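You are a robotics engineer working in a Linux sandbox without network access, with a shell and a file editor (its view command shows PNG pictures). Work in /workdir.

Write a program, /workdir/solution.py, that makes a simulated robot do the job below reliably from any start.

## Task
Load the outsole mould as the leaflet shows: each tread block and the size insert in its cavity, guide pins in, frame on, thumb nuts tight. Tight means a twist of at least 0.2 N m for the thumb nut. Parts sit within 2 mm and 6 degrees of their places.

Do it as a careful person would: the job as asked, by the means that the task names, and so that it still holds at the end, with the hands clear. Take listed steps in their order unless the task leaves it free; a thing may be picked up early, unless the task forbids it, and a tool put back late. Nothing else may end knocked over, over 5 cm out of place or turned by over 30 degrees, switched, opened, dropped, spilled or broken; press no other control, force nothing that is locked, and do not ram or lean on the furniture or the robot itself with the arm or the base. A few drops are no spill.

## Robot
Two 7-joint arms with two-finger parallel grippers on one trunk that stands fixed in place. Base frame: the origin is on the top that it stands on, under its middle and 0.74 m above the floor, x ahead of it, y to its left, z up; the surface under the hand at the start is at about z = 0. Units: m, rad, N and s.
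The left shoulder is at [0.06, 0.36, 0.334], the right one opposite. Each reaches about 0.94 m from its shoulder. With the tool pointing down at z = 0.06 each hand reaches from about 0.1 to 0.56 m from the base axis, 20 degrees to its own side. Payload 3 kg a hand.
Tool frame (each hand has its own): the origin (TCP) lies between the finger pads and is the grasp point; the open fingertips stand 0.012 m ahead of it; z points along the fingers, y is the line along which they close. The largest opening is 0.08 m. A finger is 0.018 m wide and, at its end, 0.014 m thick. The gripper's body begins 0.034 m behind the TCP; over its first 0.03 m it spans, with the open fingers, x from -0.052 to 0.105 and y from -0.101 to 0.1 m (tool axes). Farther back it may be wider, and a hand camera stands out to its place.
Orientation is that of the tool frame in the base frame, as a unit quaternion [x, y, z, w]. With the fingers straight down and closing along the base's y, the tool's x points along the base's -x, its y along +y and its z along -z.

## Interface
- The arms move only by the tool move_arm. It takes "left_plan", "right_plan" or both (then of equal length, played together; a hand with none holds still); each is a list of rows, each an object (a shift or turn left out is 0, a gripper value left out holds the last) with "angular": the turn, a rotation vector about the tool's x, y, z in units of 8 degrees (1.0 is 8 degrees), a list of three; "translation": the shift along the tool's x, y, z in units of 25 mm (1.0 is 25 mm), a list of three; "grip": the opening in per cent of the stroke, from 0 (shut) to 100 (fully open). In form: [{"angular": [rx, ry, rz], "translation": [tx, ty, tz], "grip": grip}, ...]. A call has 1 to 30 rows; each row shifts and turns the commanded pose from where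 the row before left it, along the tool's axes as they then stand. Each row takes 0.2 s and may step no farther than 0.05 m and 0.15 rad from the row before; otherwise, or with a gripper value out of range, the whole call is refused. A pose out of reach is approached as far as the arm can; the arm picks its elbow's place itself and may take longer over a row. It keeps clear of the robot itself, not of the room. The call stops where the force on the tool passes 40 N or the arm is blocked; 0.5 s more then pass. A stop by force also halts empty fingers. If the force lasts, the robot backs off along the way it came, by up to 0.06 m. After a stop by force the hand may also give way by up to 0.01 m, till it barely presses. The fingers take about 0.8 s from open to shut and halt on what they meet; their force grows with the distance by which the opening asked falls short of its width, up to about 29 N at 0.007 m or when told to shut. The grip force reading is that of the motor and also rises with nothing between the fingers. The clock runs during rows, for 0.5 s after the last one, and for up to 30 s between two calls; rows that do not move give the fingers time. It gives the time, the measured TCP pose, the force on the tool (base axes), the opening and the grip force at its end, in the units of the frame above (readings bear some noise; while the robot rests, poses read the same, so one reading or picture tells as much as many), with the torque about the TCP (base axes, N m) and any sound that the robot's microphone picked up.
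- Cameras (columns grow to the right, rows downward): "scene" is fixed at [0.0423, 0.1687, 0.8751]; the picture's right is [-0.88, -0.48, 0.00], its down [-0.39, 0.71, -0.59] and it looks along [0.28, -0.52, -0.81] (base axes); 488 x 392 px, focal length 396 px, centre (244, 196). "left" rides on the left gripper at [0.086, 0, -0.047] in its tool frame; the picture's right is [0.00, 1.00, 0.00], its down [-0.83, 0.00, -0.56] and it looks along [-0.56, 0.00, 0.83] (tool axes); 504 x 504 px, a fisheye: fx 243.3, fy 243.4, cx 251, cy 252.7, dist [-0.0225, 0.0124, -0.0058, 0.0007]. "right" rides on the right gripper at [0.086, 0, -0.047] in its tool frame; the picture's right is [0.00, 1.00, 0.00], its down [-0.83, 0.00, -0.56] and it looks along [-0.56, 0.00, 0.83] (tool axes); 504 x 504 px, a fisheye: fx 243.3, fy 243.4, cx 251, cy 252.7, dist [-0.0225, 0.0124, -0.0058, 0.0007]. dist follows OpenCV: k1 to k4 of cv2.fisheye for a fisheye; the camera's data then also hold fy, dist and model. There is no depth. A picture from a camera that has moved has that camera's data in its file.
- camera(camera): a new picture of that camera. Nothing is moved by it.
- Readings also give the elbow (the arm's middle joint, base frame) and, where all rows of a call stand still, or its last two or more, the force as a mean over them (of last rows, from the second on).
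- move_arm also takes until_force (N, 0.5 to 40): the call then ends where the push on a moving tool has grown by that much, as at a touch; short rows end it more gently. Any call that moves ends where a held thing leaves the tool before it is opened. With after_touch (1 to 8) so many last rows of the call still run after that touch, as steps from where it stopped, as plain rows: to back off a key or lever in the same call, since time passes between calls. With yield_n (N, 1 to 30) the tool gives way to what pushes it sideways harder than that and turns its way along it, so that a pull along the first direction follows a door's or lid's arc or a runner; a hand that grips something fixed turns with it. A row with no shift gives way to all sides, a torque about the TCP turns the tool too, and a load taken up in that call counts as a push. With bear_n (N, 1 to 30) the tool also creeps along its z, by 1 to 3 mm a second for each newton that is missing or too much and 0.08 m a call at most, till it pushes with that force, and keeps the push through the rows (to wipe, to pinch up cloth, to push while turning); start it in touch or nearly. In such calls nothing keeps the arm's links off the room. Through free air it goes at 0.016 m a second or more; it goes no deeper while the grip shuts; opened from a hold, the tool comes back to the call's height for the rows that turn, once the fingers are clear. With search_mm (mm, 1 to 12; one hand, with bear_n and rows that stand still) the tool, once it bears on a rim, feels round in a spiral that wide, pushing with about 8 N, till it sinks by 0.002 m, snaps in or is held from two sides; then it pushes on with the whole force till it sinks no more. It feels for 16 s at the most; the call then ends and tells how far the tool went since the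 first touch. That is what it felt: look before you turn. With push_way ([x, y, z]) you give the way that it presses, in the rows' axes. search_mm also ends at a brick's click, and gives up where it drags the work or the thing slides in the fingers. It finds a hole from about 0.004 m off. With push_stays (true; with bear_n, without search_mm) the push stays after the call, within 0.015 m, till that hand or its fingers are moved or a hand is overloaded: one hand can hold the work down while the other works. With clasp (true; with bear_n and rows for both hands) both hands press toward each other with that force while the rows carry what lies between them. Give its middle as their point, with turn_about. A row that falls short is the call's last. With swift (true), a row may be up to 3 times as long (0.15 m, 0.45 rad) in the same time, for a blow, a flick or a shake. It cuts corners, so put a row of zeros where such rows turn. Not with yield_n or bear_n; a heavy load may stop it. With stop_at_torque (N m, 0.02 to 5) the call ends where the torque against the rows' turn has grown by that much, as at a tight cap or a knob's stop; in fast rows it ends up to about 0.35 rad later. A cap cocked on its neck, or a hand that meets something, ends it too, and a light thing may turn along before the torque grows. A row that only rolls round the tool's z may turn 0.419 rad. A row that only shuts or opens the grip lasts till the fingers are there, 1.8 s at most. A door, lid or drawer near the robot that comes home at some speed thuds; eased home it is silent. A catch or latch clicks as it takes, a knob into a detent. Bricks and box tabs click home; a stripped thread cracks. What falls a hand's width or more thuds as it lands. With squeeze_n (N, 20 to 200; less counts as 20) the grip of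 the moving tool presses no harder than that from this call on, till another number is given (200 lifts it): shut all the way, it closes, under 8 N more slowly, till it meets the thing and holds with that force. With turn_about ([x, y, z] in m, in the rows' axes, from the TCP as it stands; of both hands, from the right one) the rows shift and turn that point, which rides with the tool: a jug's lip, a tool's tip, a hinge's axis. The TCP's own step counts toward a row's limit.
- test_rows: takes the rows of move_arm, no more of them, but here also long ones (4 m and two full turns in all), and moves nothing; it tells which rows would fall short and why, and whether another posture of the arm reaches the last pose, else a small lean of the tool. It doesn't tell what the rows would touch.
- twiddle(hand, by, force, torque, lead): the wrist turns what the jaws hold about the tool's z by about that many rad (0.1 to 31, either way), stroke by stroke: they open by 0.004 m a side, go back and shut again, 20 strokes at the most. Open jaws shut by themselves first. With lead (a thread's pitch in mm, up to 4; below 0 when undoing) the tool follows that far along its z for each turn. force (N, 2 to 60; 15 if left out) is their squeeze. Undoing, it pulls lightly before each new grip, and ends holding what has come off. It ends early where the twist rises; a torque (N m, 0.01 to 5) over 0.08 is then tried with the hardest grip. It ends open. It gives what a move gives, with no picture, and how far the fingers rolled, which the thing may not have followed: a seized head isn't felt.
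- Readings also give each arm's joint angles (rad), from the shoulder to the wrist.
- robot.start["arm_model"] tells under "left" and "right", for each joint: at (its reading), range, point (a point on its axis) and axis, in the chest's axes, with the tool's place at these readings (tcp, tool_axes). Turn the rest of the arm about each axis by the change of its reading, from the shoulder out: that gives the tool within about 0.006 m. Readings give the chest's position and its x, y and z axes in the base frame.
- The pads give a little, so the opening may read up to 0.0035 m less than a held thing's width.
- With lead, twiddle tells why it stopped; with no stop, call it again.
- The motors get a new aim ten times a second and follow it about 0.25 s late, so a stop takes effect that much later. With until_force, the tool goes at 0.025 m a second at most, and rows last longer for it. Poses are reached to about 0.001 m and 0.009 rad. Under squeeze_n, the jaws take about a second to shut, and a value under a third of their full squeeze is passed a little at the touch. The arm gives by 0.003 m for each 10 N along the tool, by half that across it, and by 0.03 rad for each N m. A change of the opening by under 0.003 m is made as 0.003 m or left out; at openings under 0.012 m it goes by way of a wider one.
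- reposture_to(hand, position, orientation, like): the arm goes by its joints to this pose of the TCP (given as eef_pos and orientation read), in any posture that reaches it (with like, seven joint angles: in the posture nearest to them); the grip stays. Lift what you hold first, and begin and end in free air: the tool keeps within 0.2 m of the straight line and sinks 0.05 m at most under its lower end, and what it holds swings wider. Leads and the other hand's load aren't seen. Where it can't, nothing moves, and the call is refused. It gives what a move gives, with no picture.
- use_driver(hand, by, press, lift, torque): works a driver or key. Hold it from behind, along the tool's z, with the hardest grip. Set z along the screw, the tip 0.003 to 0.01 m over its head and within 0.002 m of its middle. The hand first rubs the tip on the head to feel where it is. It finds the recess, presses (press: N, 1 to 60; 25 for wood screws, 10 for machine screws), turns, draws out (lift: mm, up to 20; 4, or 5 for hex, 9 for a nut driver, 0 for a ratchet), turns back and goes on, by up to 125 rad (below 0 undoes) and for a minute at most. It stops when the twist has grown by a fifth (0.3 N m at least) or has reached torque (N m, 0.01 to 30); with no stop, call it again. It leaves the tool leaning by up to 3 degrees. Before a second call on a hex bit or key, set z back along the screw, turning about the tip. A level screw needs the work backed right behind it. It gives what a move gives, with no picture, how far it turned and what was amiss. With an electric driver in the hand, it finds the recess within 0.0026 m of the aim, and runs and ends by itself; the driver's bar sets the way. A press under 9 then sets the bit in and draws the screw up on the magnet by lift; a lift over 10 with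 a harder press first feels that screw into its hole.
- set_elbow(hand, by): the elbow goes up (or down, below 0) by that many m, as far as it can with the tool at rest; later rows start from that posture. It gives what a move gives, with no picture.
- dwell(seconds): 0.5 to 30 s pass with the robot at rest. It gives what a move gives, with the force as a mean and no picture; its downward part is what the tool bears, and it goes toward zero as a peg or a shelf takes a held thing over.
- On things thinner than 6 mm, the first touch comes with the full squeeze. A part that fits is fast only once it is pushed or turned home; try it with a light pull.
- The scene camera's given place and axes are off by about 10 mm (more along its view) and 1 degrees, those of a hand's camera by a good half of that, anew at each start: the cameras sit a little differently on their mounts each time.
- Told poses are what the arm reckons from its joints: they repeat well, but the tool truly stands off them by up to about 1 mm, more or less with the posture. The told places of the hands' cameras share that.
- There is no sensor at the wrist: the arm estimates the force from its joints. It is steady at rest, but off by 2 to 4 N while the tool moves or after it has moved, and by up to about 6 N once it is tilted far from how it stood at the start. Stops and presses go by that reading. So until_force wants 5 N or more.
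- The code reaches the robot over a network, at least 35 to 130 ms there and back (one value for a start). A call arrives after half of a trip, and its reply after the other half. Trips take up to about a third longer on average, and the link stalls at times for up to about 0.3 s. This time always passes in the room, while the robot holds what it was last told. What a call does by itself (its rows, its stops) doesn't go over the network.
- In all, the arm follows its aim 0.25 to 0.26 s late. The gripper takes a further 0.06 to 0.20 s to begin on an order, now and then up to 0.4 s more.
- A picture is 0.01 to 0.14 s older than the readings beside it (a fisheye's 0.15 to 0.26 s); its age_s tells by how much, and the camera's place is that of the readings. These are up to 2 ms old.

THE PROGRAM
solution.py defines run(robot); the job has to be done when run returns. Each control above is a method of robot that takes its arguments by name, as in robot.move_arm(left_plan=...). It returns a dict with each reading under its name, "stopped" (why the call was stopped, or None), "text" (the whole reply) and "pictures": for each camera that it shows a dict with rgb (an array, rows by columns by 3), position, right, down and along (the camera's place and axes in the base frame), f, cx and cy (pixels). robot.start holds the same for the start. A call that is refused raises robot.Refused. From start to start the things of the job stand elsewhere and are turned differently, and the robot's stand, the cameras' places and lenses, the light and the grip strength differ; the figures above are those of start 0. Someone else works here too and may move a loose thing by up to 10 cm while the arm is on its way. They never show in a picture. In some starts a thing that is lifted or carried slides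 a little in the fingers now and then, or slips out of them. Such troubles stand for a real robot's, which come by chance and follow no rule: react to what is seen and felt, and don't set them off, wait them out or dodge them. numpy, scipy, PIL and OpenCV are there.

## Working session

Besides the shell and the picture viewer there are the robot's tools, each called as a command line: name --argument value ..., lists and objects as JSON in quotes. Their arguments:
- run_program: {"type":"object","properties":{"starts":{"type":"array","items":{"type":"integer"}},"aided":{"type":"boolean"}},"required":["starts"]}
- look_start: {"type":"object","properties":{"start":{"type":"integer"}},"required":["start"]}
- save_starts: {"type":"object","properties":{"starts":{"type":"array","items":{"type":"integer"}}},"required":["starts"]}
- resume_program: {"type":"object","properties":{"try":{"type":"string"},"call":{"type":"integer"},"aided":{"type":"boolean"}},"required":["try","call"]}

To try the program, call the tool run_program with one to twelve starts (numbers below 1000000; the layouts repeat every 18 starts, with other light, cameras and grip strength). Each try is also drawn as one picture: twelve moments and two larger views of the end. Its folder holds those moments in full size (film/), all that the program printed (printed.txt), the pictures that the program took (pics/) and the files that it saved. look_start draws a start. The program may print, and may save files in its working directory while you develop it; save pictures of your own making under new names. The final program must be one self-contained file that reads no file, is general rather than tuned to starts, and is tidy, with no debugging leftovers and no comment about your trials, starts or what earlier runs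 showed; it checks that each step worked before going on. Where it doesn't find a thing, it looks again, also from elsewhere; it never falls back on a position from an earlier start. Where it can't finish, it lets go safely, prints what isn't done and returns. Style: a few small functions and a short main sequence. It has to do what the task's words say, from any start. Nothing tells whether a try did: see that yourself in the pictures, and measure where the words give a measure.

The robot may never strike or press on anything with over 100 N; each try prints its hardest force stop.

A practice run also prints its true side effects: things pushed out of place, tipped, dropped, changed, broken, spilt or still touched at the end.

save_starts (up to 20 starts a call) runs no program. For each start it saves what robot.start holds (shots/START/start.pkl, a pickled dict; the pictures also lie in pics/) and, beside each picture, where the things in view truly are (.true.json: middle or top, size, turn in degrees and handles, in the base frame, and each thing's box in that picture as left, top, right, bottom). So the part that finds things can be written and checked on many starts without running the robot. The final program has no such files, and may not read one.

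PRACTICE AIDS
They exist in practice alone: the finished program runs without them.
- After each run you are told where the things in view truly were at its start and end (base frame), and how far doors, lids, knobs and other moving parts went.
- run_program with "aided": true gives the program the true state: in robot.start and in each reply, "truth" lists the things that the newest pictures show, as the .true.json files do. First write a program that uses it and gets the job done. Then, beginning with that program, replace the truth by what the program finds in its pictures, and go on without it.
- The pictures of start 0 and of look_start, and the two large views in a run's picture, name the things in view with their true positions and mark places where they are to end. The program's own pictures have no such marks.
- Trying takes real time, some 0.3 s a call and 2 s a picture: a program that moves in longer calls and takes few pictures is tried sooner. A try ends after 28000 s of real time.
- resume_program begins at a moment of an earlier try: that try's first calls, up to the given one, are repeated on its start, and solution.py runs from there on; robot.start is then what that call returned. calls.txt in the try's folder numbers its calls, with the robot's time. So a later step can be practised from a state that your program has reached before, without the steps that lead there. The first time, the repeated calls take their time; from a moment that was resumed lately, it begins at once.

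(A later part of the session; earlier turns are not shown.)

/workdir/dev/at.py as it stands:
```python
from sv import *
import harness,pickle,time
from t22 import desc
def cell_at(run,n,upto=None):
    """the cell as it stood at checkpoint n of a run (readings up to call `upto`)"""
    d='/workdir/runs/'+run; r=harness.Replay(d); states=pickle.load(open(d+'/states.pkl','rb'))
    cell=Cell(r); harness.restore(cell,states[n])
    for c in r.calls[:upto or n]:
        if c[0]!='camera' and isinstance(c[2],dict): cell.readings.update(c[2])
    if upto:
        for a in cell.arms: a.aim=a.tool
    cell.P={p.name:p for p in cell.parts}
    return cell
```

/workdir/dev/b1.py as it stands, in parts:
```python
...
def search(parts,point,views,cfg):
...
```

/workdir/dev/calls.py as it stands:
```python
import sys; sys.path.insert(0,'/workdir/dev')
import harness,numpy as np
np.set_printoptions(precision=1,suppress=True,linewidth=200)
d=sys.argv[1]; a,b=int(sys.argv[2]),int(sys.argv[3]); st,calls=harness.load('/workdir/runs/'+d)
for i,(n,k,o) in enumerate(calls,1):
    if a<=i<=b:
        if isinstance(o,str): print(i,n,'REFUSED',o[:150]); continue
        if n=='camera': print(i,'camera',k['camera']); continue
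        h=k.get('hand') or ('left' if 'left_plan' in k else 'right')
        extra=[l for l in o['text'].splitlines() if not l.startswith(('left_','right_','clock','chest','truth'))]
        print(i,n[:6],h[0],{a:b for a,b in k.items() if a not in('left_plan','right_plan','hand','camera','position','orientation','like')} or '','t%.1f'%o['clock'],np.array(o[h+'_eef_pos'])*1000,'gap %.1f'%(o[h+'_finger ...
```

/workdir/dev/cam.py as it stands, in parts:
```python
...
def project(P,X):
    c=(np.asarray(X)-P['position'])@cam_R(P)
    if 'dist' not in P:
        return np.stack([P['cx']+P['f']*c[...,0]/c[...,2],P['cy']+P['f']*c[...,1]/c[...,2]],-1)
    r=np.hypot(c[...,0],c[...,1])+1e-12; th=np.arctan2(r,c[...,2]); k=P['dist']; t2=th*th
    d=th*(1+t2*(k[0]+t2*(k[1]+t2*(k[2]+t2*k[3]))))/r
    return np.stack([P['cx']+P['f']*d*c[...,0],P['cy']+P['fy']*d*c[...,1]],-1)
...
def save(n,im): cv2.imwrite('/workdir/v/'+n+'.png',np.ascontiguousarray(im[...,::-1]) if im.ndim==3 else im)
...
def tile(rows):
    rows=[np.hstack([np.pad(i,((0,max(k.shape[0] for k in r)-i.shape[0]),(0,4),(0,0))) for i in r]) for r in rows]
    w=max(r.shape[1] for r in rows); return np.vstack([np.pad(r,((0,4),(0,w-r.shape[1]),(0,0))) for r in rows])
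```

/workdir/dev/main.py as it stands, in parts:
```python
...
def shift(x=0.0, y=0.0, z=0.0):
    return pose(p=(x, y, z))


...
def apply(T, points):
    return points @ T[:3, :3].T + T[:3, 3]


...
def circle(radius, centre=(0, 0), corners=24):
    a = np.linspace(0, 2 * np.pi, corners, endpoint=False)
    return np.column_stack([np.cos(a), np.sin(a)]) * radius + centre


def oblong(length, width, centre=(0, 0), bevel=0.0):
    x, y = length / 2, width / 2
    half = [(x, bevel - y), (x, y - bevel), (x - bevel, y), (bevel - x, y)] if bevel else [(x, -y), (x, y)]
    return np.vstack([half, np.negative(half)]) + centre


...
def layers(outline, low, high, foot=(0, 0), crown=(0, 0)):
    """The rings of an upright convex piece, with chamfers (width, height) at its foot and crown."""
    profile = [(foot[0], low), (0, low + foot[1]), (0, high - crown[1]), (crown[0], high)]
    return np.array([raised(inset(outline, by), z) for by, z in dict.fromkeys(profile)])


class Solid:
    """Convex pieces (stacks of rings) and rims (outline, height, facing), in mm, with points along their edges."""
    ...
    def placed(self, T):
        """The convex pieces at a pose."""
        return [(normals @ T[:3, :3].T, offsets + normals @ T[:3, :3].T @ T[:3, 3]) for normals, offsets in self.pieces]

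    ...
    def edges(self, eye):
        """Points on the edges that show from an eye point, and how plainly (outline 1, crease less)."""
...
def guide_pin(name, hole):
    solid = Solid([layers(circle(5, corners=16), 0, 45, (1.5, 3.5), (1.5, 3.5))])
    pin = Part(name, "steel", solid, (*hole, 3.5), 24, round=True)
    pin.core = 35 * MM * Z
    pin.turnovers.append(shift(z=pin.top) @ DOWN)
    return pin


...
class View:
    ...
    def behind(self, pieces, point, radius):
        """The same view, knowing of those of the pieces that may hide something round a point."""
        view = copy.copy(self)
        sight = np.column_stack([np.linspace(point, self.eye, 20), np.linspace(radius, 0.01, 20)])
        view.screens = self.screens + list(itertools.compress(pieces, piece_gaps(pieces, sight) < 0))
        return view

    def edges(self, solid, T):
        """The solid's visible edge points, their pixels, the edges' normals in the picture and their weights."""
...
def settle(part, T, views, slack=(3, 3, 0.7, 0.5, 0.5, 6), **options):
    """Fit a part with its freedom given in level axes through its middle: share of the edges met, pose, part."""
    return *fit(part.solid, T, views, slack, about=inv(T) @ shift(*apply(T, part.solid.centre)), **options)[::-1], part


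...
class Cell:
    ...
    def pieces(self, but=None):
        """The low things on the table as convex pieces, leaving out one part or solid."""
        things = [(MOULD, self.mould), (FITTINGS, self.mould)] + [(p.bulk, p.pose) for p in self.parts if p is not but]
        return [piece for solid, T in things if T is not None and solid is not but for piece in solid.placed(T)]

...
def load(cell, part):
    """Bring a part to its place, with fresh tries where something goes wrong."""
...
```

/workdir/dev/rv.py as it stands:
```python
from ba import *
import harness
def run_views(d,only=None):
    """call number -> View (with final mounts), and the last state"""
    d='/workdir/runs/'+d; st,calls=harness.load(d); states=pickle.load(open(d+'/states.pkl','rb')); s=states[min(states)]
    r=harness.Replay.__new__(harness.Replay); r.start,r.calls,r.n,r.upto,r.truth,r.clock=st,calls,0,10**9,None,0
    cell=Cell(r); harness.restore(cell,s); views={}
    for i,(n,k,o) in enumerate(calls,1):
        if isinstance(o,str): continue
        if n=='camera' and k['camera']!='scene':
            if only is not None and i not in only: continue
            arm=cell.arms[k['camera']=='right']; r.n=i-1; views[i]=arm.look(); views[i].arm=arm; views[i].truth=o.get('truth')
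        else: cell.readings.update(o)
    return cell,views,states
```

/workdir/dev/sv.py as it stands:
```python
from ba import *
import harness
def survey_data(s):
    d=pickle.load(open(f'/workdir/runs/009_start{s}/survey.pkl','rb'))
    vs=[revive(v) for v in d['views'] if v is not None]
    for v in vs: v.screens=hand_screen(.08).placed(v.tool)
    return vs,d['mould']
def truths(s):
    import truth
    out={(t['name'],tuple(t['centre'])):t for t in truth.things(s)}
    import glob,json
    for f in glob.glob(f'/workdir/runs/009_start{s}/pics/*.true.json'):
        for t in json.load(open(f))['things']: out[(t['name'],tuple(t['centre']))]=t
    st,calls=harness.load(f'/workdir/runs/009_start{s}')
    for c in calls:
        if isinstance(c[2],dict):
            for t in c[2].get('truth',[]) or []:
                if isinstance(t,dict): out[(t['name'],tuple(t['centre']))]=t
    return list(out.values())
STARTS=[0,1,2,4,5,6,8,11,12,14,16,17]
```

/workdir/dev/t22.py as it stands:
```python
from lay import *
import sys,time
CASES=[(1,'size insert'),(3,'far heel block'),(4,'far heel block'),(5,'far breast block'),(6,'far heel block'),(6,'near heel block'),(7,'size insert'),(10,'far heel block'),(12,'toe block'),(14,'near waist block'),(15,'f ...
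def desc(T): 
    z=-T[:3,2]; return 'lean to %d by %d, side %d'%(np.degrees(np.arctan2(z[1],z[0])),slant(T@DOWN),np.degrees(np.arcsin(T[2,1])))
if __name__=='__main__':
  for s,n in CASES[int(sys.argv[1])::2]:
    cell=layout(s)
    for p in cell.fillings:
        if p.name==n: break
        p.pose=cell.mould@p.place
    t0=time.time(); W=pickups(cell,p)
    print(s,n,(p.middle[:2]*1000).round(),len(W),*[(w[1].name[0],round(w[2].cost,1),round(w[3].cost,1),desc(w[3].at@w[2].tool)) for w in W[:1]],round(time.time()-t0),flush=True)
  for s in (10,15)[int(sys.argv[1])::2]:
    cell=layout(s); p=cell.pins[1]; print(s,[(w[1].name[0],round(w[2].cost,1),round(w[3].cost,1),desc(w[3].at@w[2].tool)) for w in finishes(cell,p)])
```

```bash
cd /workdir; for s in 36 47 50; do echo "== $s"; sed -n '/^frame call/,$p' runs/031_start$s/log.txt | cut -c1-200 | head -40; done
```

```text
== 36
frame call 377 t 619
   frame plan 1.935834966789485 [(-90, 0), (-90, 28)]
   frame 0.78 [-0.9 -0.3 -0.5 | -0.0 -0.2 0.2]
   frame 0.93 [-0.2 -0.1 -0.8 | -0.2 0.0 0.1]
   gaps [0.0269, 0.0274] [array([ 0.7, -3. ,  1.9]), array([-0.8,  2.7, -0.4])]
   down [13.18 13.66] ['[0.3 -0.7 13.2 | 0.1 -0.1 -0.1]', '[0.0 0.4 13.7 | -0.0 0.2 0.0]'] [array([1.6, 0.1, 2.3]), array([-1.2,  0.4, -3.2])]
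   heights [0.1  0.38] TRUE [-0.3 -0.6  0. ] yaw -0 tilt 0
far thumb nut call 403 t 663
   direct far thumb nut left tilt 11 12 slant 1 0 width 26 0.5 0.4 1.5 135
   confirm far thumb nut 0.74 [1.4 -0.6 0.0 | 0.0 0.0 0.0] TRUE [ 0.4  0.2 -0.2] yaw 129 tilt 0
   grip 26.0 of 26.2 [0.3 0.4 0.1 | 0.1 0.1 -0.1]
   mould 0.88 [1.0 -1.4 -0.4 | -0.0 0.0 -0.4]
   down [-0.8 -0.0 8.4 | 0.1 0.4 -0.0] [0.6 1.8 4.4] TRUE [1.1 1.5 8.4] yaw 124 tilt 0
   pull 0.1 [ 3.4 -5.7 -5.4] TRUE [1.1 1.5 7.4] yaw -23 tilt 0
   stroke [24.4] [-0.6  2.   4.4] [ 0.16  0.38 -0.18]
   stroke [24.4] [-4.2  3.7  3.9] [ 0.11  0.44 -0.14]
   stroke [24.4] [-4.6  6.2  3.4] [-0.14  0.08 -0.26]
   stroke [24.4] [-5.   6.6  7. ] [ 0.   -0.12 -0.03]
   stroke [24.4] [-4.2 -1.1  1.7] [ 0.03  0.14 -0.18]
   stroke [24.4] [-1.8 -0.7  2.6] [-0.16  0.16 -0.11]
   stroke [24.4] [-3.6  1.8  3.9] [ 0.01  0.07 -0.13]
   stroke [24.4] [-0.9 -5.3  1.7] [-0.17  0.52  0.05]
   stroke [24.4] [-4.2 -6.4  2. ] [ 0.1   0.13 -0.15]
   stroke [24.4] [ 0.2 -3.4  2.9] [ 0.05  0.45 -0.08]
   stroke [24.4] [-5.3  0.6  4.3] [-0.16  0.28 -0.07]
   stroke [24.4] [-4.9 -3.7 -0.1] [-0.27  0.05  0.02]
   stroke [24.4] [-5.4  0.2  3.5] [-0.04  0.09 -0.17]
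   stroke [24.4 24.4 24.4] [-6.4 -3.9  1.3] [-0.03  0.01 -0.12]
   stroke [24.4 24.4 24.4] [-4.4 -6.4  3.5] [-0.07  0.23  0.3 ]
far thumb nut: stopped in row 14 (left hand): the force on the tool passed its limit at 47 N (the readings are from after the stop); the commanded pose is now the measured one
Stopped: the far thumb nut could not be loaded.
end call 490 t 870
Not done: far thumb nut, near thumb nut
== 47
frame call 391 t 669
   frame plan 1.9565074585967381 [(-90, 0), (-90, 28)]
   frame 0.75 [0.2 0.0 0.2 | 0.1 0.1 -0.3]
   frame 0.90 [-0.8 0.4 -0.1 | -0.1 -0.0 0.0]
   gaps [0.0262, 0.0274] [array([ 0.2,  2.4, -0.1]), array([-0.4, -1.3,  1. ])]
   down [13.38 12.73] ['[0.5 -0.8 13.4 | 0.0 -0.1 -0.2]', '[-0.1 -0.2 12.7 | -0.1 -0.0 0.0]'] [array([-0.6,  1.2,  1.4]), array([ 0.8,  1.7, -2.9])]
   heights [0.5  0.38] TRUE [0.5 0.1 0. ] yaw 0 tilt 0
far thumb nut call 417 t 714
   direct far thumb nut left tilt 12 12 slant 0 0 width 26 0.5 0.3 1.4 135
   confirm far thumb nut 0.75 [2.5 0.4 -0.0 | -0.0 0.0 -0.0] TRUE [ 0.6 -0.8  0. ] yaw -77 tilt 0
   grip 25.5 of 26.2 [0.0 0.8 -0.1 | -0.1 -0.1 -0.2]
   mould 0.89 [0.0 0.4 0.0 | -0.0 0.1 -0.5]
   down [-0.5 0.3 7.8 | -0.0 0.3 0.3] [-0.2  3.7  2.1] TRUE [0.  0.7 8. ] yaw -66 tilt 0
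   pull 0.0 [ 3.8 -1.9 -9.1] TRUE [0.  0.7 7. ] yaw 159 tilt 0
   stroke [24.3] [-0.2  1.1  0.7] [-0.2   0.    0.17]
   stroke [24.3] [-0.5  0.5  2. ] [-0.05 -0.16  0.21]
   stroke [24.3] [-1.  -0.5  0.8] [ 0.07 -0.08  0.22]
   stroke [24.3] [-4.3 -3.9  1.4] [ 0.01 -0.08  0.22]
   stroke [24.3] [-2.5 -3.9  0.5] [-0.16  0.09  0.03]
   stroke [24.3] [ -1.3 -10.1  -0.1] [ 0.09 -0.03  0.15]
   stroke [24.3] [-0.6 -8.6 -0.2] [0.18 0.01 0.13]
   stroke [24.3] [  0.6 -10.    0.7] [ 0.02 -0.01  0.22]
   stroke [24.3] [ -2.3 -12.8   0.8] [ 0.26 -0.17  0.03]
   stroke [24.3] [  0.1 -12.1   0.1] [-0.16 -0.04  0.08]
   stroke [24.3] [-1.9 -9.8  0. ] [ 0.09 -0.17  0.09]
   stroke [24.3] [  0.6 -13.7   0.7] [ 0.03 -0.1   0.12]
   stroke [24.3] [  0.7 -15.6   1.2] [-0.08 -0.05  0.13]
   stroke [24.3 24.3 24.3] [  0.5 -15.8   0.3] [0.   0.01 0.2 ]
   stroke [24.3 24.3 24.3] [ -0.2 -16.5   2.3] [-0.33  0.06  0.1 ]
far thumb nut: stopped in row 2 (left hand): the force on the tool passed its limit at 46 N (the readings are from after the stop); the commanded pose is now the measured one
Stopped: the far thumb nut could not be loaded.
end call 505 t 932
Not done: far thumb nut, near thumb nut
== 50
frame call 356 t 589
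   frame plan 1.7951375152344686 [(-90, 0), (-90, 28)]
   frame 0.84 [1.3 0.3 0.7 | 0.1 0.2 0.2]
   frame 0.88 [-0.2 1.9 0.9 | -0.1 0.2 0.1]
   gaps [0.0264, 0.0272] [array([-1.5, -0.4,  0.9]), array([-2.3, -0.9,  1.3])]
   down [13.67 12.69] ['[-0.5 -0.8 13.7 | 0.0 -0.2 -0.1]', '[-0.8 -1.1 12.7 | 0.1 0.1 0.3]'] [array([ 1.3, -1.4, -2.6]), array([ 0.1,  1.4, -1.7])]
   heights [0.3  0.08] TRUE [ 0.9 -0.3 -0. ] yaw 0 tilt 0
far thumb nut call 382 t 633
   relay far thumb nut right tilt 22 60 slant 179 97 width 26 0.1 0.6 0.9 
   confirm far thumb nut 0.72 [-1.0 0.6 -0.0 | 0.0 0.0 0.1] TRUE [ 0.2 -0.9 -0.3] yaw 161 tilt 180
   grip 26.0 of 26.3 [-0.1 0.1 -0.5 | -0.0 -0.1 0.1]
   SLIP at [-212.  151.   85.] call 394
far thumb nut: it slipped out of the right hand
far thumb nut call 394 t 657
   examined far thumb nut 0.76 slant 180 [-199.   148.5    9.1] 3 TRUE [ 1.   0.  -0.1] yaw 163 tilt 180 call 402
   relay far thumb nut left tilt 15 60 slant 180 105 width 26 0.3 0.3 1.0 
   confirm far thumb nut 0.80 [0.0 -0.1 -0.0 | -0.0 -0.0 0.1] TRUE [ 1.   0.1 -0.1] yaw 163 tilt 180
   grip 24.5 of 26.2 [0.1 -0.3 -0.5 | -0.0 -0.2 0.2]
far thumb nut call 416 t 706
   examined far thumb nut 0.74 slant 92 [-243.2   62.5   12.8] 3 TRUE [-0.1  0.7  0.2] yaw -18 tilt 90 call 426
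   relay far thumb nut left tilt 0 60 slant 92 32 width 26 0.8 0.4 0.9 
   confirm far thumb nut 0.84 [0.0 -0.1 0.7 | 0.8 -0.1 0.0] TRUE [ 0.4  1.2 -0.2] yaw -17 tilt 90
   grip 24.5 of 26.0 [0.2 0.1 0.7 | -0.0 -0.0 0.1]
   SLIP at [-240.   61.   91.] call 432
far thumb nut: it slipped out of the left hand
far thumb nut call 432 t 741
   examined far thumb nut 0.64 slant 90 [-282.5   32.    12.2] 3 TRUE [0.4 0.3 0.8] yaw -3 tilt 90 call 440
   relay far thumb nut left tilt 22 60 slant 90 8 width 26 0.0 0.6 1.2 
   confirm far thumb nut 0.78 [-0.0 -0.1 0.2 | 0.6 -0.1 -0.0] TRUE [0.7 0.3 0. ] yaw -2 tilt 90
   grip 24.5 of 26.0 [-0.1 -0.1 0.3 | 0.1 -0.1 -0.1]
far thumb nut call 454 t 786
   direct far thumb nut left tilt 12 12 slant 0 0 width 26 0.5 0.3 1.5 135
   confirm far thumb nut 0.71 [0.8 0.3 -0.0 | -0.0 0.0 0.0] TRUE [ 0.4 -0.3  0. ] yaw 95 tilt 0
   grip 26.0 of 26.2 [0.0 0.7 0.0 | -0.1 -0.1 0.1]
   mould 0.89 [1.2 -0.3 0.7 | 0.2 -0.2 -0.0]
   down [-0.2 2.0 6.8 | -0.2 0.3 -0.2] [-0.4  4.1  0.7] TRUE [1.3 2.  7.1] yaw 94 tilt 0
   pull 0.0 [  1.    2.1 -11. ] TRUE [1.3 2.  6.1] yaw -40 tilt 0
   stroke [26.] [-3.7 10.   3.9] [ 0.01 -0.23  0.09]
   stroke [26.2] [-2.9 13.6  0. ] [-0.25 -0.28  0.14]
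   stroke [26.2] [-2.5  8.2  0.7] [-0.1  -0.17  0.07]
```

```bash
cd /workdir && echo "== 48"; sed -n '/^frame call/,$p' runs/031_start48/log.txt | cut -c1-200 | head -14; grep "^frame" runs/031_start48/log.txt | head -3 | cut -c1-200; for s in 51 44; do echo "== $s"; sed -n '/^toe guide pin call/,$p' runs/031_start$s/log.txt | cut -c1-200 | head -30; done
```

```text
== 48
frame call 503 t 813
   frame plan inf None
frame: it is out of reach
frame call 503 t 813
   frame plan inf None
frame: it is out of reach
frame call 503 t 813
   frame plan inf None
frame: it is out of reach
frame call 503 t 813
   frame plan inf None
frame: it is out of reach
frame call 503 t 813
   frame plan inf None
frame 0.94 [  0.26 172.61  11.73  -0.08  -3.33   6.62] leaflet [ -1.32 352.34   0.     0.     0.     2.17]
frame call 503 t 813
frame: it is out of reach
== 51
toe guide pin call 455 t 885
   direct toe guide pin right tilt 48 48 slant 0 0 width 10 1.9 0.7 1.0 
   confirm toe guide pin 0.21 [-4.4 -0.5 0.0 | 0.0 -0.0 0.0] TRUE [ 2.1 -2.2  0.5] yaw 160 tilt 0
toe guide pin: it is not where it was seen
toe guide pin call 461 t 895
   examined toe guide pin 0.14 slant 0 [289.1 222.8  42.5] 3 TRUE [  0.3  -1.2 -15.5] yaw 92 tilt 0 call 468
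   spots [[43, 262], [-30, -1]] call 483
   examined toe guide pin 0.16 slant 90 [ 57.9 282.1  29. ] 3 TRUE none call 490
   examined toe guide pin -0.12 slant 90 [-62.5  20.3  25. ] 3 TRUE [-4.4  8.  -1. ] yaw -169 tilt 0 call 496
   spots [[388, -130], [391, 14], [-469, -189], [388, 82], [-157, -223], [246, -200]] call 496
   examined toe guide pin 0.35 slant 0 [ 401.4 -158.2   22.5] 3 TRUE none call 511
   examined toe guide pin -0.13 slant 90 [418.9 -17.5  25. ] 2 TRUE none call 518
   examined toe guide pin 0.11 slant 90 [-472.3 -197.3    5. ] 3 TRUE none call 532
   examined toe guide pin 0.13 slant 0 [388.4 114.9  42.5] 3 TRUE none call 542
   examined toe guide pin 0.00 slant 0 [-275.1  236.5   42.5] 3 TRUE none call 551
   examined toe guide pin -0.15 slant 0 [-264.9  -29.4   42.5] 3 TRUE none call 557
   examined toe guide pin -0.14 slant 90 [  -2.3 -153.6   29. ] 3 TRUE none call 567
   examined toe guide pin 0.01 slant 90 [ -6.4 103.8  25. ] 3 TRUE none call 573
   examined toe guide pin -0.14 slant 0 [236.3 -94.5  42.5] 3 TRUE none call 584
   examined toe guide pin 0.15 slant 0 [280.4 228.3  26.5] 3 TRUE [-5.2 -9.9  0.5] yaw 91 tilt 0 call 593
toe guide pin: it is not to be seen
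toe guide pin call 593 t 1185
   spots [[39, 261], [-30, -3]] call 607
   examined toe guide pin 0.26 slant 90 [ 15.6 272.1   5. ] 3 TRUE none call 614
   examined toe guide pin 0.08 slant 90 [-17.7  -8.5  29. ] 3 TRUE [ 5.4 13.8 -7. ] yaw -168 tilt 0 call 620
   spots [[388, -140], [388, -104], [390, 14], [-470, -189], [387, 80], [-154, -223]] call 620
   examined toe guide pin 0.41 slant 90 [ 391.5 -118.3    5. ] 3 TRUE none call 633
toe guide pin: it is out of reach
toe guide pin call 633 t 1267
   examined toe guide pin 0.10 slant 90 [ 392.1 -147.1    5. ] 3 TRUE none call 644
== 44
toe guide pin call 312 t 525
   direct toe guide pin left tilt 12 12 slant 0 0 width 10 0.5 0.5 0.4 
   confirm toe guide pin 0.62 [-5.6 0.4 -0.1 | 0.0 -0.0 0.0] TRUE [ 0.5 -5.8  0.6] yaw -180 tilt 0
toe guide pin: it is not where it was seen
toe guide pin call 319 t 540
   examined toe guide pin 0.33 slant 0 [291.7 222.8  26.5] 3 TRUE [ 1.1 -0.5  0.5] yaw 84 tilt 0 call 327
   spots [[-98, 253]] call 340
   examined toe guide pin 0.07 slant 90 [-125.6  274.2   29. ] 3 TRUE none call 349
   spots [[387, -141], [219, -187], [387, 85], [-320, -191], [385, 3], [-95, 120]] call 349
   REFUSED 351 reposture_to it found no way there; nothing moved
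   REFUSED 353 reposture_to it found no way there; nothing moved
   REFUSED 355 reposture_to it found no way there; nothing moved
   REFUSED 357 reposture_to it found no way there; nothing moved
   REFUSED 359 reposture_to it found no way there; nothing moved
   REFUSED 361 reposture_to it found no way there; nothing moved
   REFUSED 363 reposture_to it found no way there; nothing moved
   REFUSED 364 reposture_to it found no way there; nothing moved
   REFUSED 366 reposture_to it found no way there; nothing moved
   REFUSED 368 reposture_to it found no way there; nothing moved
   REFUSED 370 reposture_to it found no way there; nothing moved
   REFUSED 372 reposture_to it found no way there; nothing moved
   REFUSED 374 reposture_to it found no way there; nothing moved
   REFUSED 377 reposture_to it found no way there; nothing moved
   examined toe guide pin 0.06 slant 90 [ 244.9 -184.1    5. ] 3 TRUE none call 388
   examined toe guide pin 0.07 slant 90 [391.5 114.2   5. ] 3 TRUE none call 400
   examined toe guide pin 0.05 slant 90 [-339.9 -185.7    5. ] 3 TRUE none call 413
   REFUSED 414 reposture_to it found no way there; nothing moved
   examined toe guide pin 0.00 slant 90 [-317.6  240.9   25. ] 3 TRUE none call 423
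   examined toe guide pin 0.00 slant 0 [-285.8  -32.9   22.5] 3 TRUE none call 430
   examined toe guide pin -0.15 slant 90 [   9.  -145.8   29. ] 3 TRUE none call 436
```

```bash
cd /workdir && grep -h "guide pin" runs/031_*/log.txt runs/029_*/log.txt runs/026_*/log.txt | grep -E "confirm|direct" | cut -c1-130 | head -70; python dev/calls.py 031_start51 455 468 1 | grep camera; python dev/calls.py 031_start44 312 327 1 | grep camera
```

```text
   direct heel guide pin left tilt 0 0 slant 0 0 width 10 0.0 0.4 0.4 
   confirm heel guide pin 0.84 [1.7 -0.0 -0.0 | -0.1 -0.0 0.0] TRUE [-0.2  0.1  0.5] yaw 120 tilt 0
   direct toe guide pin right tilt 28 28 slant 0 0 width 10 1.1 0.4 1.2 
   confirm toe guide pin 0.65 [3.4 -1.3 -0.0 | -0.0 0.0 -0.0] TRUE [-0.4  2.6  0.5] yaw 180 tilt 0
   direct heel guide pin right tilt 0 0 slant 0 0 width 10 0.0 0.4 0.3 
   confirm heel guide pin 0.74 [-1.0 -0.3 0.0 | -0.0 0.0 0.0] TRUE [-0.2  0.8  0.5] yaw 0 tilt 0
   direct toe guide pin left tilt 12 12 slant 0 0 width 10 0.5 0.5 0.4 
   confirm toe guide pin 0.62 [-5.6 0.4 -0.1 | 0.0 -0.0 0.0] TRUE [ 0.5 -5.8  0.6] yaw -180 tilt 0
   direct heel guide pin left tilt 0 0 slant 0 0 width 10 0.0 0.4 0.4 
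   confirm heel guide pin 0.84 [-0.4 0.2 -0.0 | 0.0 -0.0 0.0] TRUE [0.1 0.2 0.5] yaw 120 tilt 0
   direct toe guide pin right tilt 28 28 slant 0 0 width 10 1.1 0.4 1.2 
   confirm toe guide pin 0.74 [0.2 2.3 -0.0 | 0.0 -0.0 -0.0] TRUE [-1.2 -0.1  0.5] yaw 160 tilt 0
   direct heel guide pin left tilt 0 0 slant 0 0 width 10 0.0 0.4 0.3 
   confirm heel guide pin 0.76 [-0.9 0.8 -0.0 | -0.0 -0.0 0.0] TRUE [-0.4 -0.5  0.5] yaw 120 tilt 0
   direct toe guide pin right tilt 48 48 slant 0 0 width 10 1.9 0.4 0.7 
   confirm toe guide pin 0.54 [-2.0 1.4 -0.0 | 0.0 -0.0 -0.0] TRUE [ 0.3 -1.7  0.5] yaw 140 tilt 0
   direct heel guide pin left tilt 0 0 slant 0 0 width 10 0.0 0.4 0.4 
   confirm heel guide pin 0.76 [-0.5 0.8 -0.0 | 0.0 0.0 -0.0] TRUE [0.4 0.2 0.5] yaw 120 tilt 0
   direct toe guide pin right tilt 28 28 slant 0 0 width 10 1.1 0.4 1.2 
   confirm toe guide pin 0.85 [-1.8 1.5 -0.0 | 0.0 -0.0 0.0] TRUE [-0.  -0.6  0.5] yaw -180 tilt 0
   direct heel guide pin left tilt 0 0 slant 0 0 width 10 0.0 0.4 0.3 
   confirm heel guide pin 0.84 [0.0 0.9 0.0 | -0.1 -0.0 -0.0] TRUE [-0.8  0.9  0.5] yaw 120 tilt 0
   direct toe guide pin right tilt 48 48 slant 0 0 width 10 1.9 0.7 1.0 
   confirm toe guide pin 0.21 [-4.4 -0.5 0.0 | 0.0 -0.0 0.0] TRUE [ 2.1 -2.2  0.5] yaw 160 tilt 0
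   direct heel guide pin right tilt 0 0 slant 0 0 width 10 0.0 0.4 0.3 
   confirm heel guide pin 0.78 [0.1 0.2 -0.0 | -0.0 -0.0 -0.0] TRUE [-0.2  0.1  0.5] yaw -0 tilt 0
   direct toe guide pin left tilt 12 12 slant 0 0 width 10 0.5 0.5 0.4 
   confirm toe guide pin 0.82 [0.1 -0.6 0.0 | -0.0 -0.0 -0.0] TRUE [0.1 0.3 0.5] yaw 180 tilt 0
   direct heel guide pin left tilt 0 0 slant 0 0 width 10 0.0 0.4 0.4 
   confirm heel guide pin 0.73 [-1.6 0.8 -0.0 | -0.0 -0.0 -0.0] TRUE [-0.7 -0.3  0.5] yaw 120 tilt 0
   direct toe guide pin right tilt 28 28 slant 0 0 width 10 1.1 0.3 1.2 
   confirm toe guide pin 0.77 [-0.7 2.4 0.0 | -0.0 -0.0 0.0] TRUE [-0.9 -0.4  0.5] yaw 160 tilt 0
   direct heel guide pin left tilt 0 0 slant 0 0 width 10 0.0 0.4 0.4 
   confirm heel guide pin 0.84 [0.5 0.2 0.1 | 0.0 0.0 -0.0] TRUE [-0.8  0.7  0.4] yaw 120 tilt 0
   direct toe guide pin right tilt 28 28 slant 0 0 width 10 1.1 0.4 1.2 
   confirm toe guide pin 0.84 [-0.7 1.1 -0.0 | 0.0 -0.0 0.0] TRUE [-0.7 -0.5  0.5] yaw 160 tilt 0
   direct heel guide pin right tilt 0 0 slant 0 0 width 10 0.0 0.4 0.3 
   confirm heel guide pin 0.84 [-0.1 0.3 -0.0 | 0.0 -0.0 -0.0] TRUE [0.3 0.1 0.5] yaw 0 tilt 0
   direct toe guide pin left tilt 12 12 slant 0 0 width 10 0.5 0.5 0.4 
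   confirm toe guide pin 0.76 [-0.2 0.3 0.0 | -0.0 -0.0 -0.0] TRUE [ 0.5 -0.2  0.5] yaw -180 tilt 0
   direct heel guide pin right tilt 0 0 slant 0 0 width 10 0.0 0.4 0.3 
   confirm heel guide pin 0.73 [0.0 0.8 -0.0 | 0.1 -0.0 0.0] TRUE [0.3 0.3 0.5] yaw 0 tilt 0
   direct toe guide pin left tilt 12 12 slant 0 0 width 10 0.5 0.6 0.4 
   confirm toe guide pin 0.80 [2.0 0.3 -0.0 | 0.1 0.0 0.0] TRUE [-1.7  0.4  0.5] yaw 100 tilt 0
   direct heel guide pin right tilt 0 0 slant 0 0 width 10 0.0 0.4 0.3 
   confirm heel guide pin 0.82 [0.4 -0.2 -0.0 | -0.1 -0.0 -0.0] TRUE [ 0.4 -0.3  0.5] yaw -0 tilt 0
   direct toe guide pin left tilt 12 12 slant 0 0 width 10 0.5 0.5 0.4 
   confirm toe guide pin 0.87 [0.4 0.1 0.1 | 0.0 0.0 -0.0] TRUE [0.3 0.4 0.4] yaw 180 tilt 0
461 camera right
463 camera right
465 camera right
468 camera right
319 camera left
322 camera left
324 camera left
327 camera left
```

```bash
cd /workdir && cat > dev/c3.py <<'E'
from at import *
from rv import run_views
from cam import *
rows=[]
for run,ck,ns in (('031_start51',455,(461,463,465,468)),('031_start44',312,(319,322,324,327))):
    cell=cell_at(run,ck); _,views,_=run_views(run,ns); part=cell.P['toe guide pin']; ims=[]
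    for n in ns:
        view=views[n]; at=part.pose
        t=[t for t in view.truth if isinstance(t,dict) and np.linalg.norm(t['centre']-part.middle)<0.02]
        middle=apply(at,part.solid.centre); view=view.behind(cell.pieces(part),middle,0.04)
        c=view.project(middle).astype(int); k=3; h=62
        pad=np.pad(view.rgb,((h,h),(h,h),(0,0)))
        im=cv2.resize((255*(pad/255)**.8).astype(np.uint8)[c[1]:c[1]+2*h,c[0]:c[0]+2*h],None,fx=k,fy=k,interpolation=cv2.INTER_CUBIC)
        _,px,_,w=view.edges(part.solid,at)
        for p,ww in zip(px[::2],w[::2]): cv2.circle(im,tuple(((p-c+h+.5)*k).astype(int)),1,(255,0,0) if ww>.5 else (0,0,255),-1)
        ims.append(im); print(n,c,np.linalg.norm(view.eye-middle).round(3),t and (t[0]['centre']-middle)*1000)
    rows.append(ims)
save('a',tile(rows))
E
cd dev && OMP_NUM_THREADS=1 python c3.py
```

```text
461 [251 279] 0.173 [0.15 1.71 0.5 ]
463 [250 262] 0.158 [0.15 1.71 0.5 ]
465 [250 262] 0.157 [0.15 1.71 0.5 ]
468 [252 264] 0.159 [0.15 1.71 0.5 ]
319 [247 228] 0.154 [ 0.89 -0.2   0.5 ]
322 [248 257] 0.149 [ 0.89 -0.2   0.5 ]
324 [247 262] 0.151 [ 0.89 -0.2   0.5 ]
327 [247 263] 0.152 [ 0.89 -0.2   0.5 ]
```

View /workdir/v/a.png

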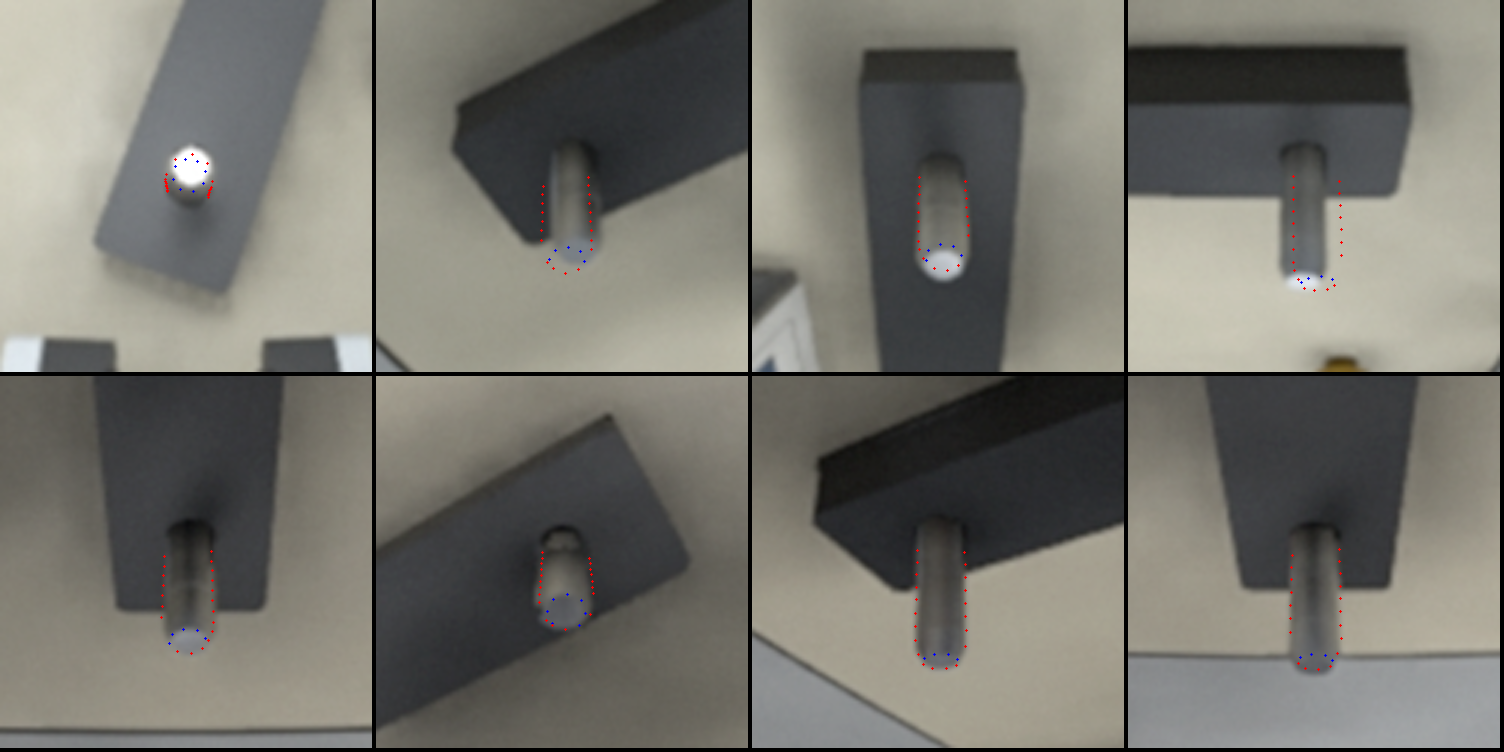

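```bash
cd /workdir && for d in runs/031_* runs/029_*; do echo "== $d"; grep -E "^   view|mount|^mould" $d/log.txt | tr -s ' ' | tr '\n' ';' | cut -c1-520; echo; done
```

```text
== runs/031_start36
 view 0 0.91; view 90 0.94; view 180 0; view -90 0.95;right 3 mount [-0.1 4. 6.7 8.3 3.7 2.8 -3.3 1.1 -0.1] rms 0.22;mould [ 245.97 -349.59] -90.10522305983712; view 0 0.9; view 90 0.97; view 180 0; view -90 0.83;left 3 mount [ -6.8 -1.8 5.5 -0.1 -12.4 -9.4 0.8 -0.7 6.9] rms 0.32;mould [ 245.29 -350.37] -89.70823986202012;

== runs/031_start44
 view 0 0.95; view 90 0.9; view 180 0.93; view -90 0.89;right 4 mount [ 0.3 -0.6 -0.5 5.3 11.8 5.8 -5.1 -1. -1.6] rms 0.3;mould [245.11 -50.29] -90.01129013586191; view 0 0.92; view 90 0.93; view 180 0.92; view -90 0.93;left 4 mount [ 1.1 4.4 5.3 0.2 6.4 4.3 -0.8 -0.6 -1.1] rms 0.27;mould [244.5 -49.5] -90.07579312179455;

== runs/031_start47
 view 0 0.86; view 90 0.93; view 180 0; view -90 0.92;right 3 mount [ -2.4 6. 1.5 -4.2 17. -17.2 -7.7 5.1 20.8] rms 0.22;mould [ 244.69 -349.41] -89.91400498245237; view 0 0.88; view 90 0.95; view 180 0; view -90 0.89;left 3 mount [-1.7 0.1 2.1 -0.5 3.4 6.3 0.6 -0.2 -3.6] rms 0.08;mould [ 244.53 -350.06] -90.11794991842254;

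== runs/031_start48
 view 0 0.93; view 90 0.95; view 180 0; view -90 0.88;right 3 mount [ 0.6 -4.2 -9.7 -5.2 -6.3 -7.4 4.2 -2.1 5.8] rms 0.17;mould [ 245.16 -300.86] -89.97837808499402; view 0 0.91; view 90 0.96; view 180 0.94; view -90 0.84;left 4 mount [ -1.7 5.7 -5.5 6.7 -14.1 1.9 -0.4 0.2 -1.7] rms 0.24;mould [ 245.32 -300.42] -90.07392443775686;

== runs/031_start50
 view 0 0.92; view 90 0.94; view 180 0; view -90 0.95;right 3 mount [-2. 3.9 4.2 5. 2.2 9.4 -3.2 3.7 -6.3] rms 0.23;mould [ 245.66 -349.35] -90.15162373869781; view 0 0.95; view 90 0.98; view 180 0; view -90 0.91;left 3 mount [ 0.7 -3.8 -5.7 -0.1 9.4 1.6 1.4 -1.6 0.7] rms 0.23;mould [ 244.08 -350.75] -90.1127998491296;

== runs/031_start51
 view 0 0.9; view 90 0.93; view 180 0.88; view -90 0.83;right 4 mount [-1.2 1.6 -3. -1.6 10.3 2.2 -3.3 -1.4 2. ] rms 0.21;mould [ 244.56 -199.68] -89.99071980598575; view 0 0.91; view 90 0.97; view 180 0.93; view -90 0.88;left 4 mount [ -4.9 -6.6 1.1 4.4 11.6 -12.7 1.9 0.5 -0.9] rms 0.33;mould [ 245.07 -201.55] -90.04301945166674;

== runs/029_start52
 view 0 0.94; view 90 0.91; view 180 0.92; view -90 0.87;right 4 mount [ 2.3 0.3 -3.9 -5.7 -9.5 4.6 0.3 1.8 -1.8] rms 0.33;mould [245.13 -50.55] -90.0878607193715; view 0 0.93; view 90 0.95; view 180 0.93; view -90 0.92;left 4 mount [-1.8 -1.1 4.5 -2.7 0.4 0.3 -0.3 0.3 1.6] rms 0.14;mould [245.41 -50.27] -89.99608293008751;

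== runs/029_start53
 view 0 0.95; view 90 0.96; view 180 0; view -90 0.97;right 3 mount [-5. 6.5 -1. 3.2 9.4 5.5 -4.8 4.5 -0.8] rms 0.18;mould [ 245.46 -349.79] -90.11360765956591; view 0 0.87; view 90 0.94; view 180 0; view -90 0.8;left 3 mount [ 2.4 4.2 10.1 1.6 0.4 11.6 0.3 -0.2 -2.8] rms 0.17;mould [ 245.31 -350.1 ] -90.27455206271604;
```

```bash
cd /workdir && cat > dev/c4.py <<'E'
from at import *
from rv import run_views
from cam import *
import glob,re,os
out=[]
for d in sorted(glob.glob('/workdir/runs/031_*')+glob.glob('/workdir/runs/029_*')+glob.glob('/workdir/runs/026_*')):
    run=os.path.basename(d); log=open(d+'/log.txt').read(); st,calls=harness.load(d)
    for name in ('heel guide pin','toe guide pin'):
        m=re.search('^'+name+r' call (\d+)',log,re.M)
        if not m: continue
        ck=int(m[1]); n=next((i for i in range(ck+1,len(calls)+1) if calls[i-1][0]=='camera'),None)
        if n is None: continue
        cell=cell_at(run,ck); part=cell.P[name]
        if part.pose is None: continue
        _,views,_=run_views(run,[n]); v=views[n]; arm=v.arm; del v.arm
        out.append((run,name,cell.mould,part.pose,v))
pickle.dump(out,open('/workdir/dev/pinviews.pkl','wb')); print(len(out))
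E
cd dev && OMP_NUM_THREADS=1 timeout 550 python c4.py
```

```text
24
```

```bash
cd /workdir && cat > dev/c5.py <<'E'
from at import *
from cam import *
data=pickle.load(open('/workdir/dev/pinviews.pkl','rb')); pin=guide_pin('p',(0,0)); ims=[]
import sys
L,W,H,U=map(float,sys.argv[1:5])
STAND=Solid([layers(oblong(L,W),0,H)],spacing=2)
for run,name,mould,at,v in data:
    s=np.sign(apply(inv(mould),at[:3,3])[0]); T0=mould@shift(s*U*MM,0.223)
    T,sh=fit(STAND,T0,[v],(3,3,0.5,0,0,0.3),(5,3,1.5)); at2=T@inv(T0)@at
    v2=v.behind(STAND.placed(T),at2[:3,3]+0.03*Z,0.04)
    s1,T1,_=settle(pin,at2,[v2],(.3,.3,.3,0,0,0),reaches=(1.5,)); s2,T2,_=settle(pin,at2,[v2],(2,2,.3,0,0,0),reaches=(2.5,1.5))
    t=[t for t in v.truth or [] if isinstance(t,dict) and np.linalg.norm(t['centre'][:2]-at[:2,3])<0.01]
    print(run,name[:4],f'stand {sh:.2f}',(apply(inv(mould),T[:3,3])*1000-[s*U,223,0]).round(1),f'pin {s1:.2f} free {s2:.2f}',(apply(inv(mould),T2[:3,3])-apply(inv(mould),at2[:3,3])).round(4)*1000, 'true',t and ((t[0]['centre'][:2]-at2[:2,3])*1000).round(1))
    c=v.project(at2[:3,3]+0.02*Z).astype(int); k=2; h=90
    pad=np.pad(v.rgb,((h,h),(h,h),(0,0)))
    im=cv2.resize((255*(pad/255)**.8).astype(np.uint8)[c[1]:c[1]+2*h,c[0]:c[0]+2*h],None,fx=k,fy=k,interpolation=cv2.INTER_CUBIC)
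    for p in np.vstack([v.edges(STAND,T)[1][::2],v2.edges(pin.solid,at2)[1][::2]]): cv2.circle(im,tuple(((p-c+h+.5)*k).astype(int)),1,(255,0,0),-1)
    ims.append(im)
save('a',tile([ims[:4],ims[4:8]]))
E
cd dev && OMP_NUM_THREADS=1 python c5.py 112 36 22 256
```

```text
026_start11 heel stand 0.44 [-2.7  0.3 -0. ] pin 0.12 free 0.11 [-0. -0. -0.] true [-0.6 -2.2]
026_start11 toe  stand 0.57 [ 0.7  0.1 -0.2] pin 0.39 free 0.48 [-0.1  0.5 -0. ] true [0.  1.2]
026_start3 heel stand 0.52 [ 0.3 -0.2 -0.3] pin 0.84 free 0.85 [-0.2 -0.1  0. ] true [0.2 0.3]
026_start3 toe  stand 0.36 [ 0.5  0.  -0.2] pin 0.72 free 0.78 [-0.5  0.2 -0. ] true [0.7 0.5]
026_start5 heel stand 0.55 [ 0.2 -0.4 -0.4] pin 0.71 free 0.76 [-0.4 -0.2  0. ] true [0.  0.5]
026_start5 toe  stand 0.25 [ 2.  -1.2 -0. ] pin 0.23 free 0.28 [-0.2 -0.5 -0. ] true [1.4 2.3]
026_start6 heel stand 0.48 [-0.1  0.  -0.3] pin 0.78 free 0.83 [-0.4  0.2  0. ] true [ 0.6 -0. ]
026_start6 toe  stand 0.43 [-0.5  0.2 -0.5] pin 0.70 free 0.84 [ 1.3 -0.1  0. ] true [ 0.2 -0.4]
029_start52 heel stand 0.53 [-0.3 -0.4 -0.3] pin 0.76 free 0.78 [0.  0.2 0. ] true [ 0.1 -0.1]
029_start52 toe  stand 0.37 [-0.4  0.1 -0.3] pin 0.39 free 0.81 [ 0.7 -0.5  0. ] true [-0.5 -0.1]
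029_start53 heel stand 0.32 [-1.1 -0.6 -0. ] pin 0.75 free 0.79 [-0.2 -0.2 -0. ] true [-1.1  0. ]
029_start53 toe  stand 0.70 [ 0.6  1.7 -0.3] pin 0.56 free 0.59 [-0.5 -0.3  0. ] true [-0.6  1.8]
031_start36 heel stand 0.39 [-0.7  1.5  0. ] pin 0.32 free 0.25 [ 0.4 -0.1  0. ] true [-0.3 -1.4]
031_start36 toe  stand 0.59 [ 3.6 -1.  -0.1] pin 0.63 free 0.69 [-0.3 -0.2  0. ] true [-0.8  2.8]
031_start44 heel stand 0.50 [ 0.3  0.1 -0.3] pin 0.74 free 0.77 [-0.2  0.2  0. ] true [0.  0.1]
031_start44 toe  stand 0.36 [-0.9  0.1 -0.2] pin 0.62 free 0.77 [1.2 0.3 0. ] true [ 0.8 -1.1]
031_start47 heel stand 0.39 [-0.9 -0.3 -0. ] pin 0.67 free 0.83 [ 0.5  0.  -0. ] true [ 0.2 -0.4]
031_start47 toe  stand 0.51 [ 1.2  1.2 -0.1] pin 0.30 free 0.29 [-0.1  0.2  0. ] true [-0.1  1.7]
031_start48 heel stand 0.43 [-1.8 -0.3 -0. ] pin 0.46 free 0.75 [ 0.6 -0.2 -0. ] true [-0.5 -1.1]
031_start48 toe  stand 0.70 [ 2.8  0.9 -0.1] pin 0.32 free 0.36 [-0.6 -0.   0. ] true [-1.   3.5]
031_start50 heel stand 0.43 [-1.2 -0.2  0. ] pin 0.75 free 0.78 [ 0.2  0.  -0. ] true [0.5 0. ]
031_start50 toe  stand 0.53 [-0.2  1.  -0.1] pin 0.38 free 0.50 [ 1.6  0.2 -0. ] true [0.5 0.9]
031_start51 heel stand 0.42 [-1.7  0.6  0. ] pin 0.29 free 0.83 [ 0.9 -0.1  0. ] true [-0.9 -0. ]
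031_start51 toe  stand 0.62 [ 1.1 -0.  -0.2] pin 0.61 free 0.58 [-0.4  0.1  0. ] true [0.2 2.8]
```

View /workdir/v/a.png

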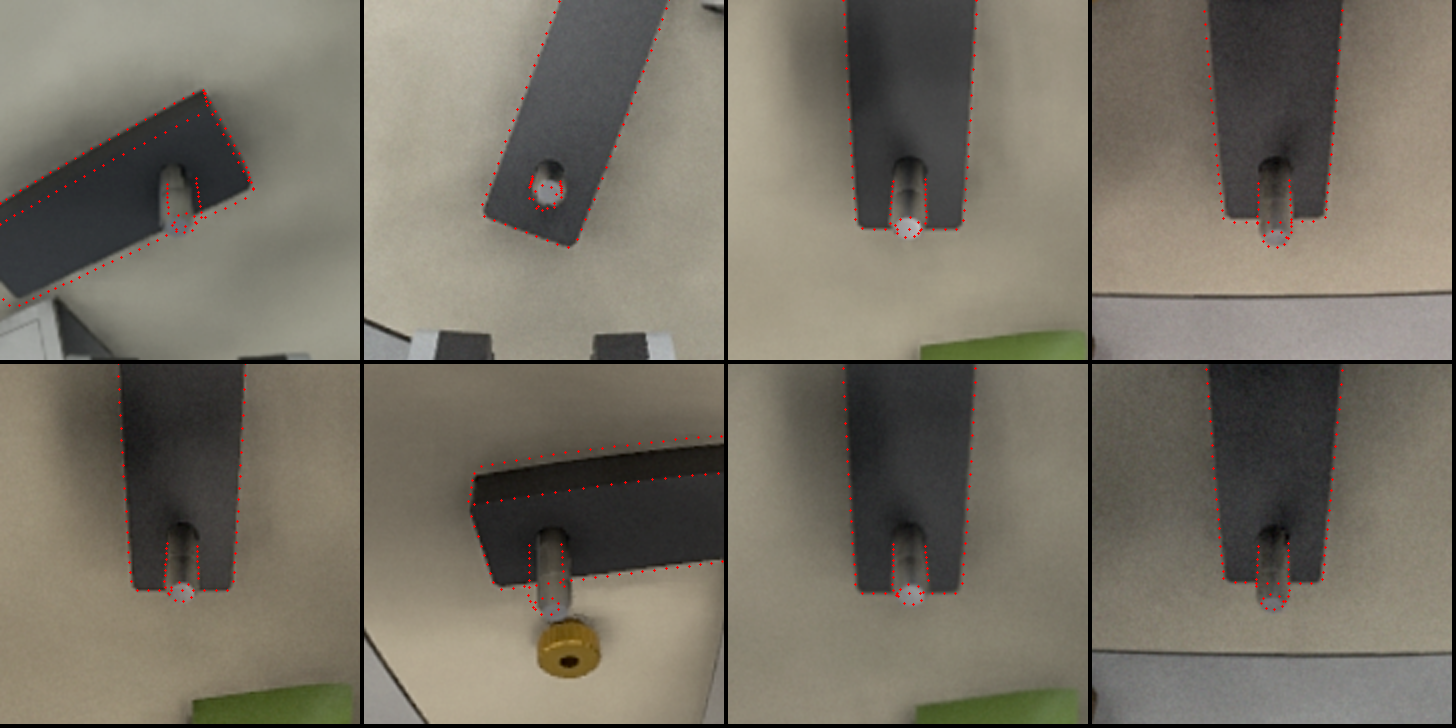

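```bash
cd /workdir && cat > dev/c6.py <<'E'
from at import *
data=pickle.load(open('/workdir/dev/pinviews.pkl','rb'))
def score(L,W,H):
    S=Solid([layers(oblong(L,W),0,H)],spacing=4); r=[];o=[]
    for run,name,mould,at,v in data:
        s=np.sign(apply(inv(mould),at[:3,3])[0]); T0=mould@shift(s*0.256,0.223)
        T,sh=fit(S,T0,[v],(3,3,0.3,0,0,0.3),(5,3,1.5)); r.append(sh); o.append((apply(inv(mould),T[:3,3])*[s,1,1])[:2]*1000)
    return np.mean(r).round(3),np.mean(o,0).round(1)
for H in (14,15,16,17,18):
    for W in (35,36,37): print(H,W,score(112,W,H))
E
cd dev && OMP_NUM_THREADS=1 python c6.py
```

```text
14 35 (np.float64(0.547), array([257.4, 223.1]))
14 36 (np.float64(0.564), array([257.3, 223.3]))
14 37 (np.float64(0.691), array([257.3, 223.5]))
15 35 (np.float64(0.577), array([257.5, 223.1]))
15 36 (np.float64(0.553), array([257.4, 223.3]))
15 37 (np.float64(0.739), array([257.5, 223.5]))
16 35 (np.float64(0.558), array([257.6, 223.2]))
16 36 (np.float64(0.607), array([257.4, 223.3]))
16 37 (np.float64(0.712), array([257.5, 223.5]))
17 35 (np.float64(0.494), array([257.3, 223.2]))
17 36 (np.float64(0.7), array([257.3, 223.4]))
17 37 (np.float64(0.6), array([257.3, 223.4]))
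18 35 (np.float64(0.515), array([257.3, 223.2]))
18 36 (np.float64(0.724), array([257.3, 223.3]))
18 37 (np.float64(0.477), array([257.3, 223.4]))
```

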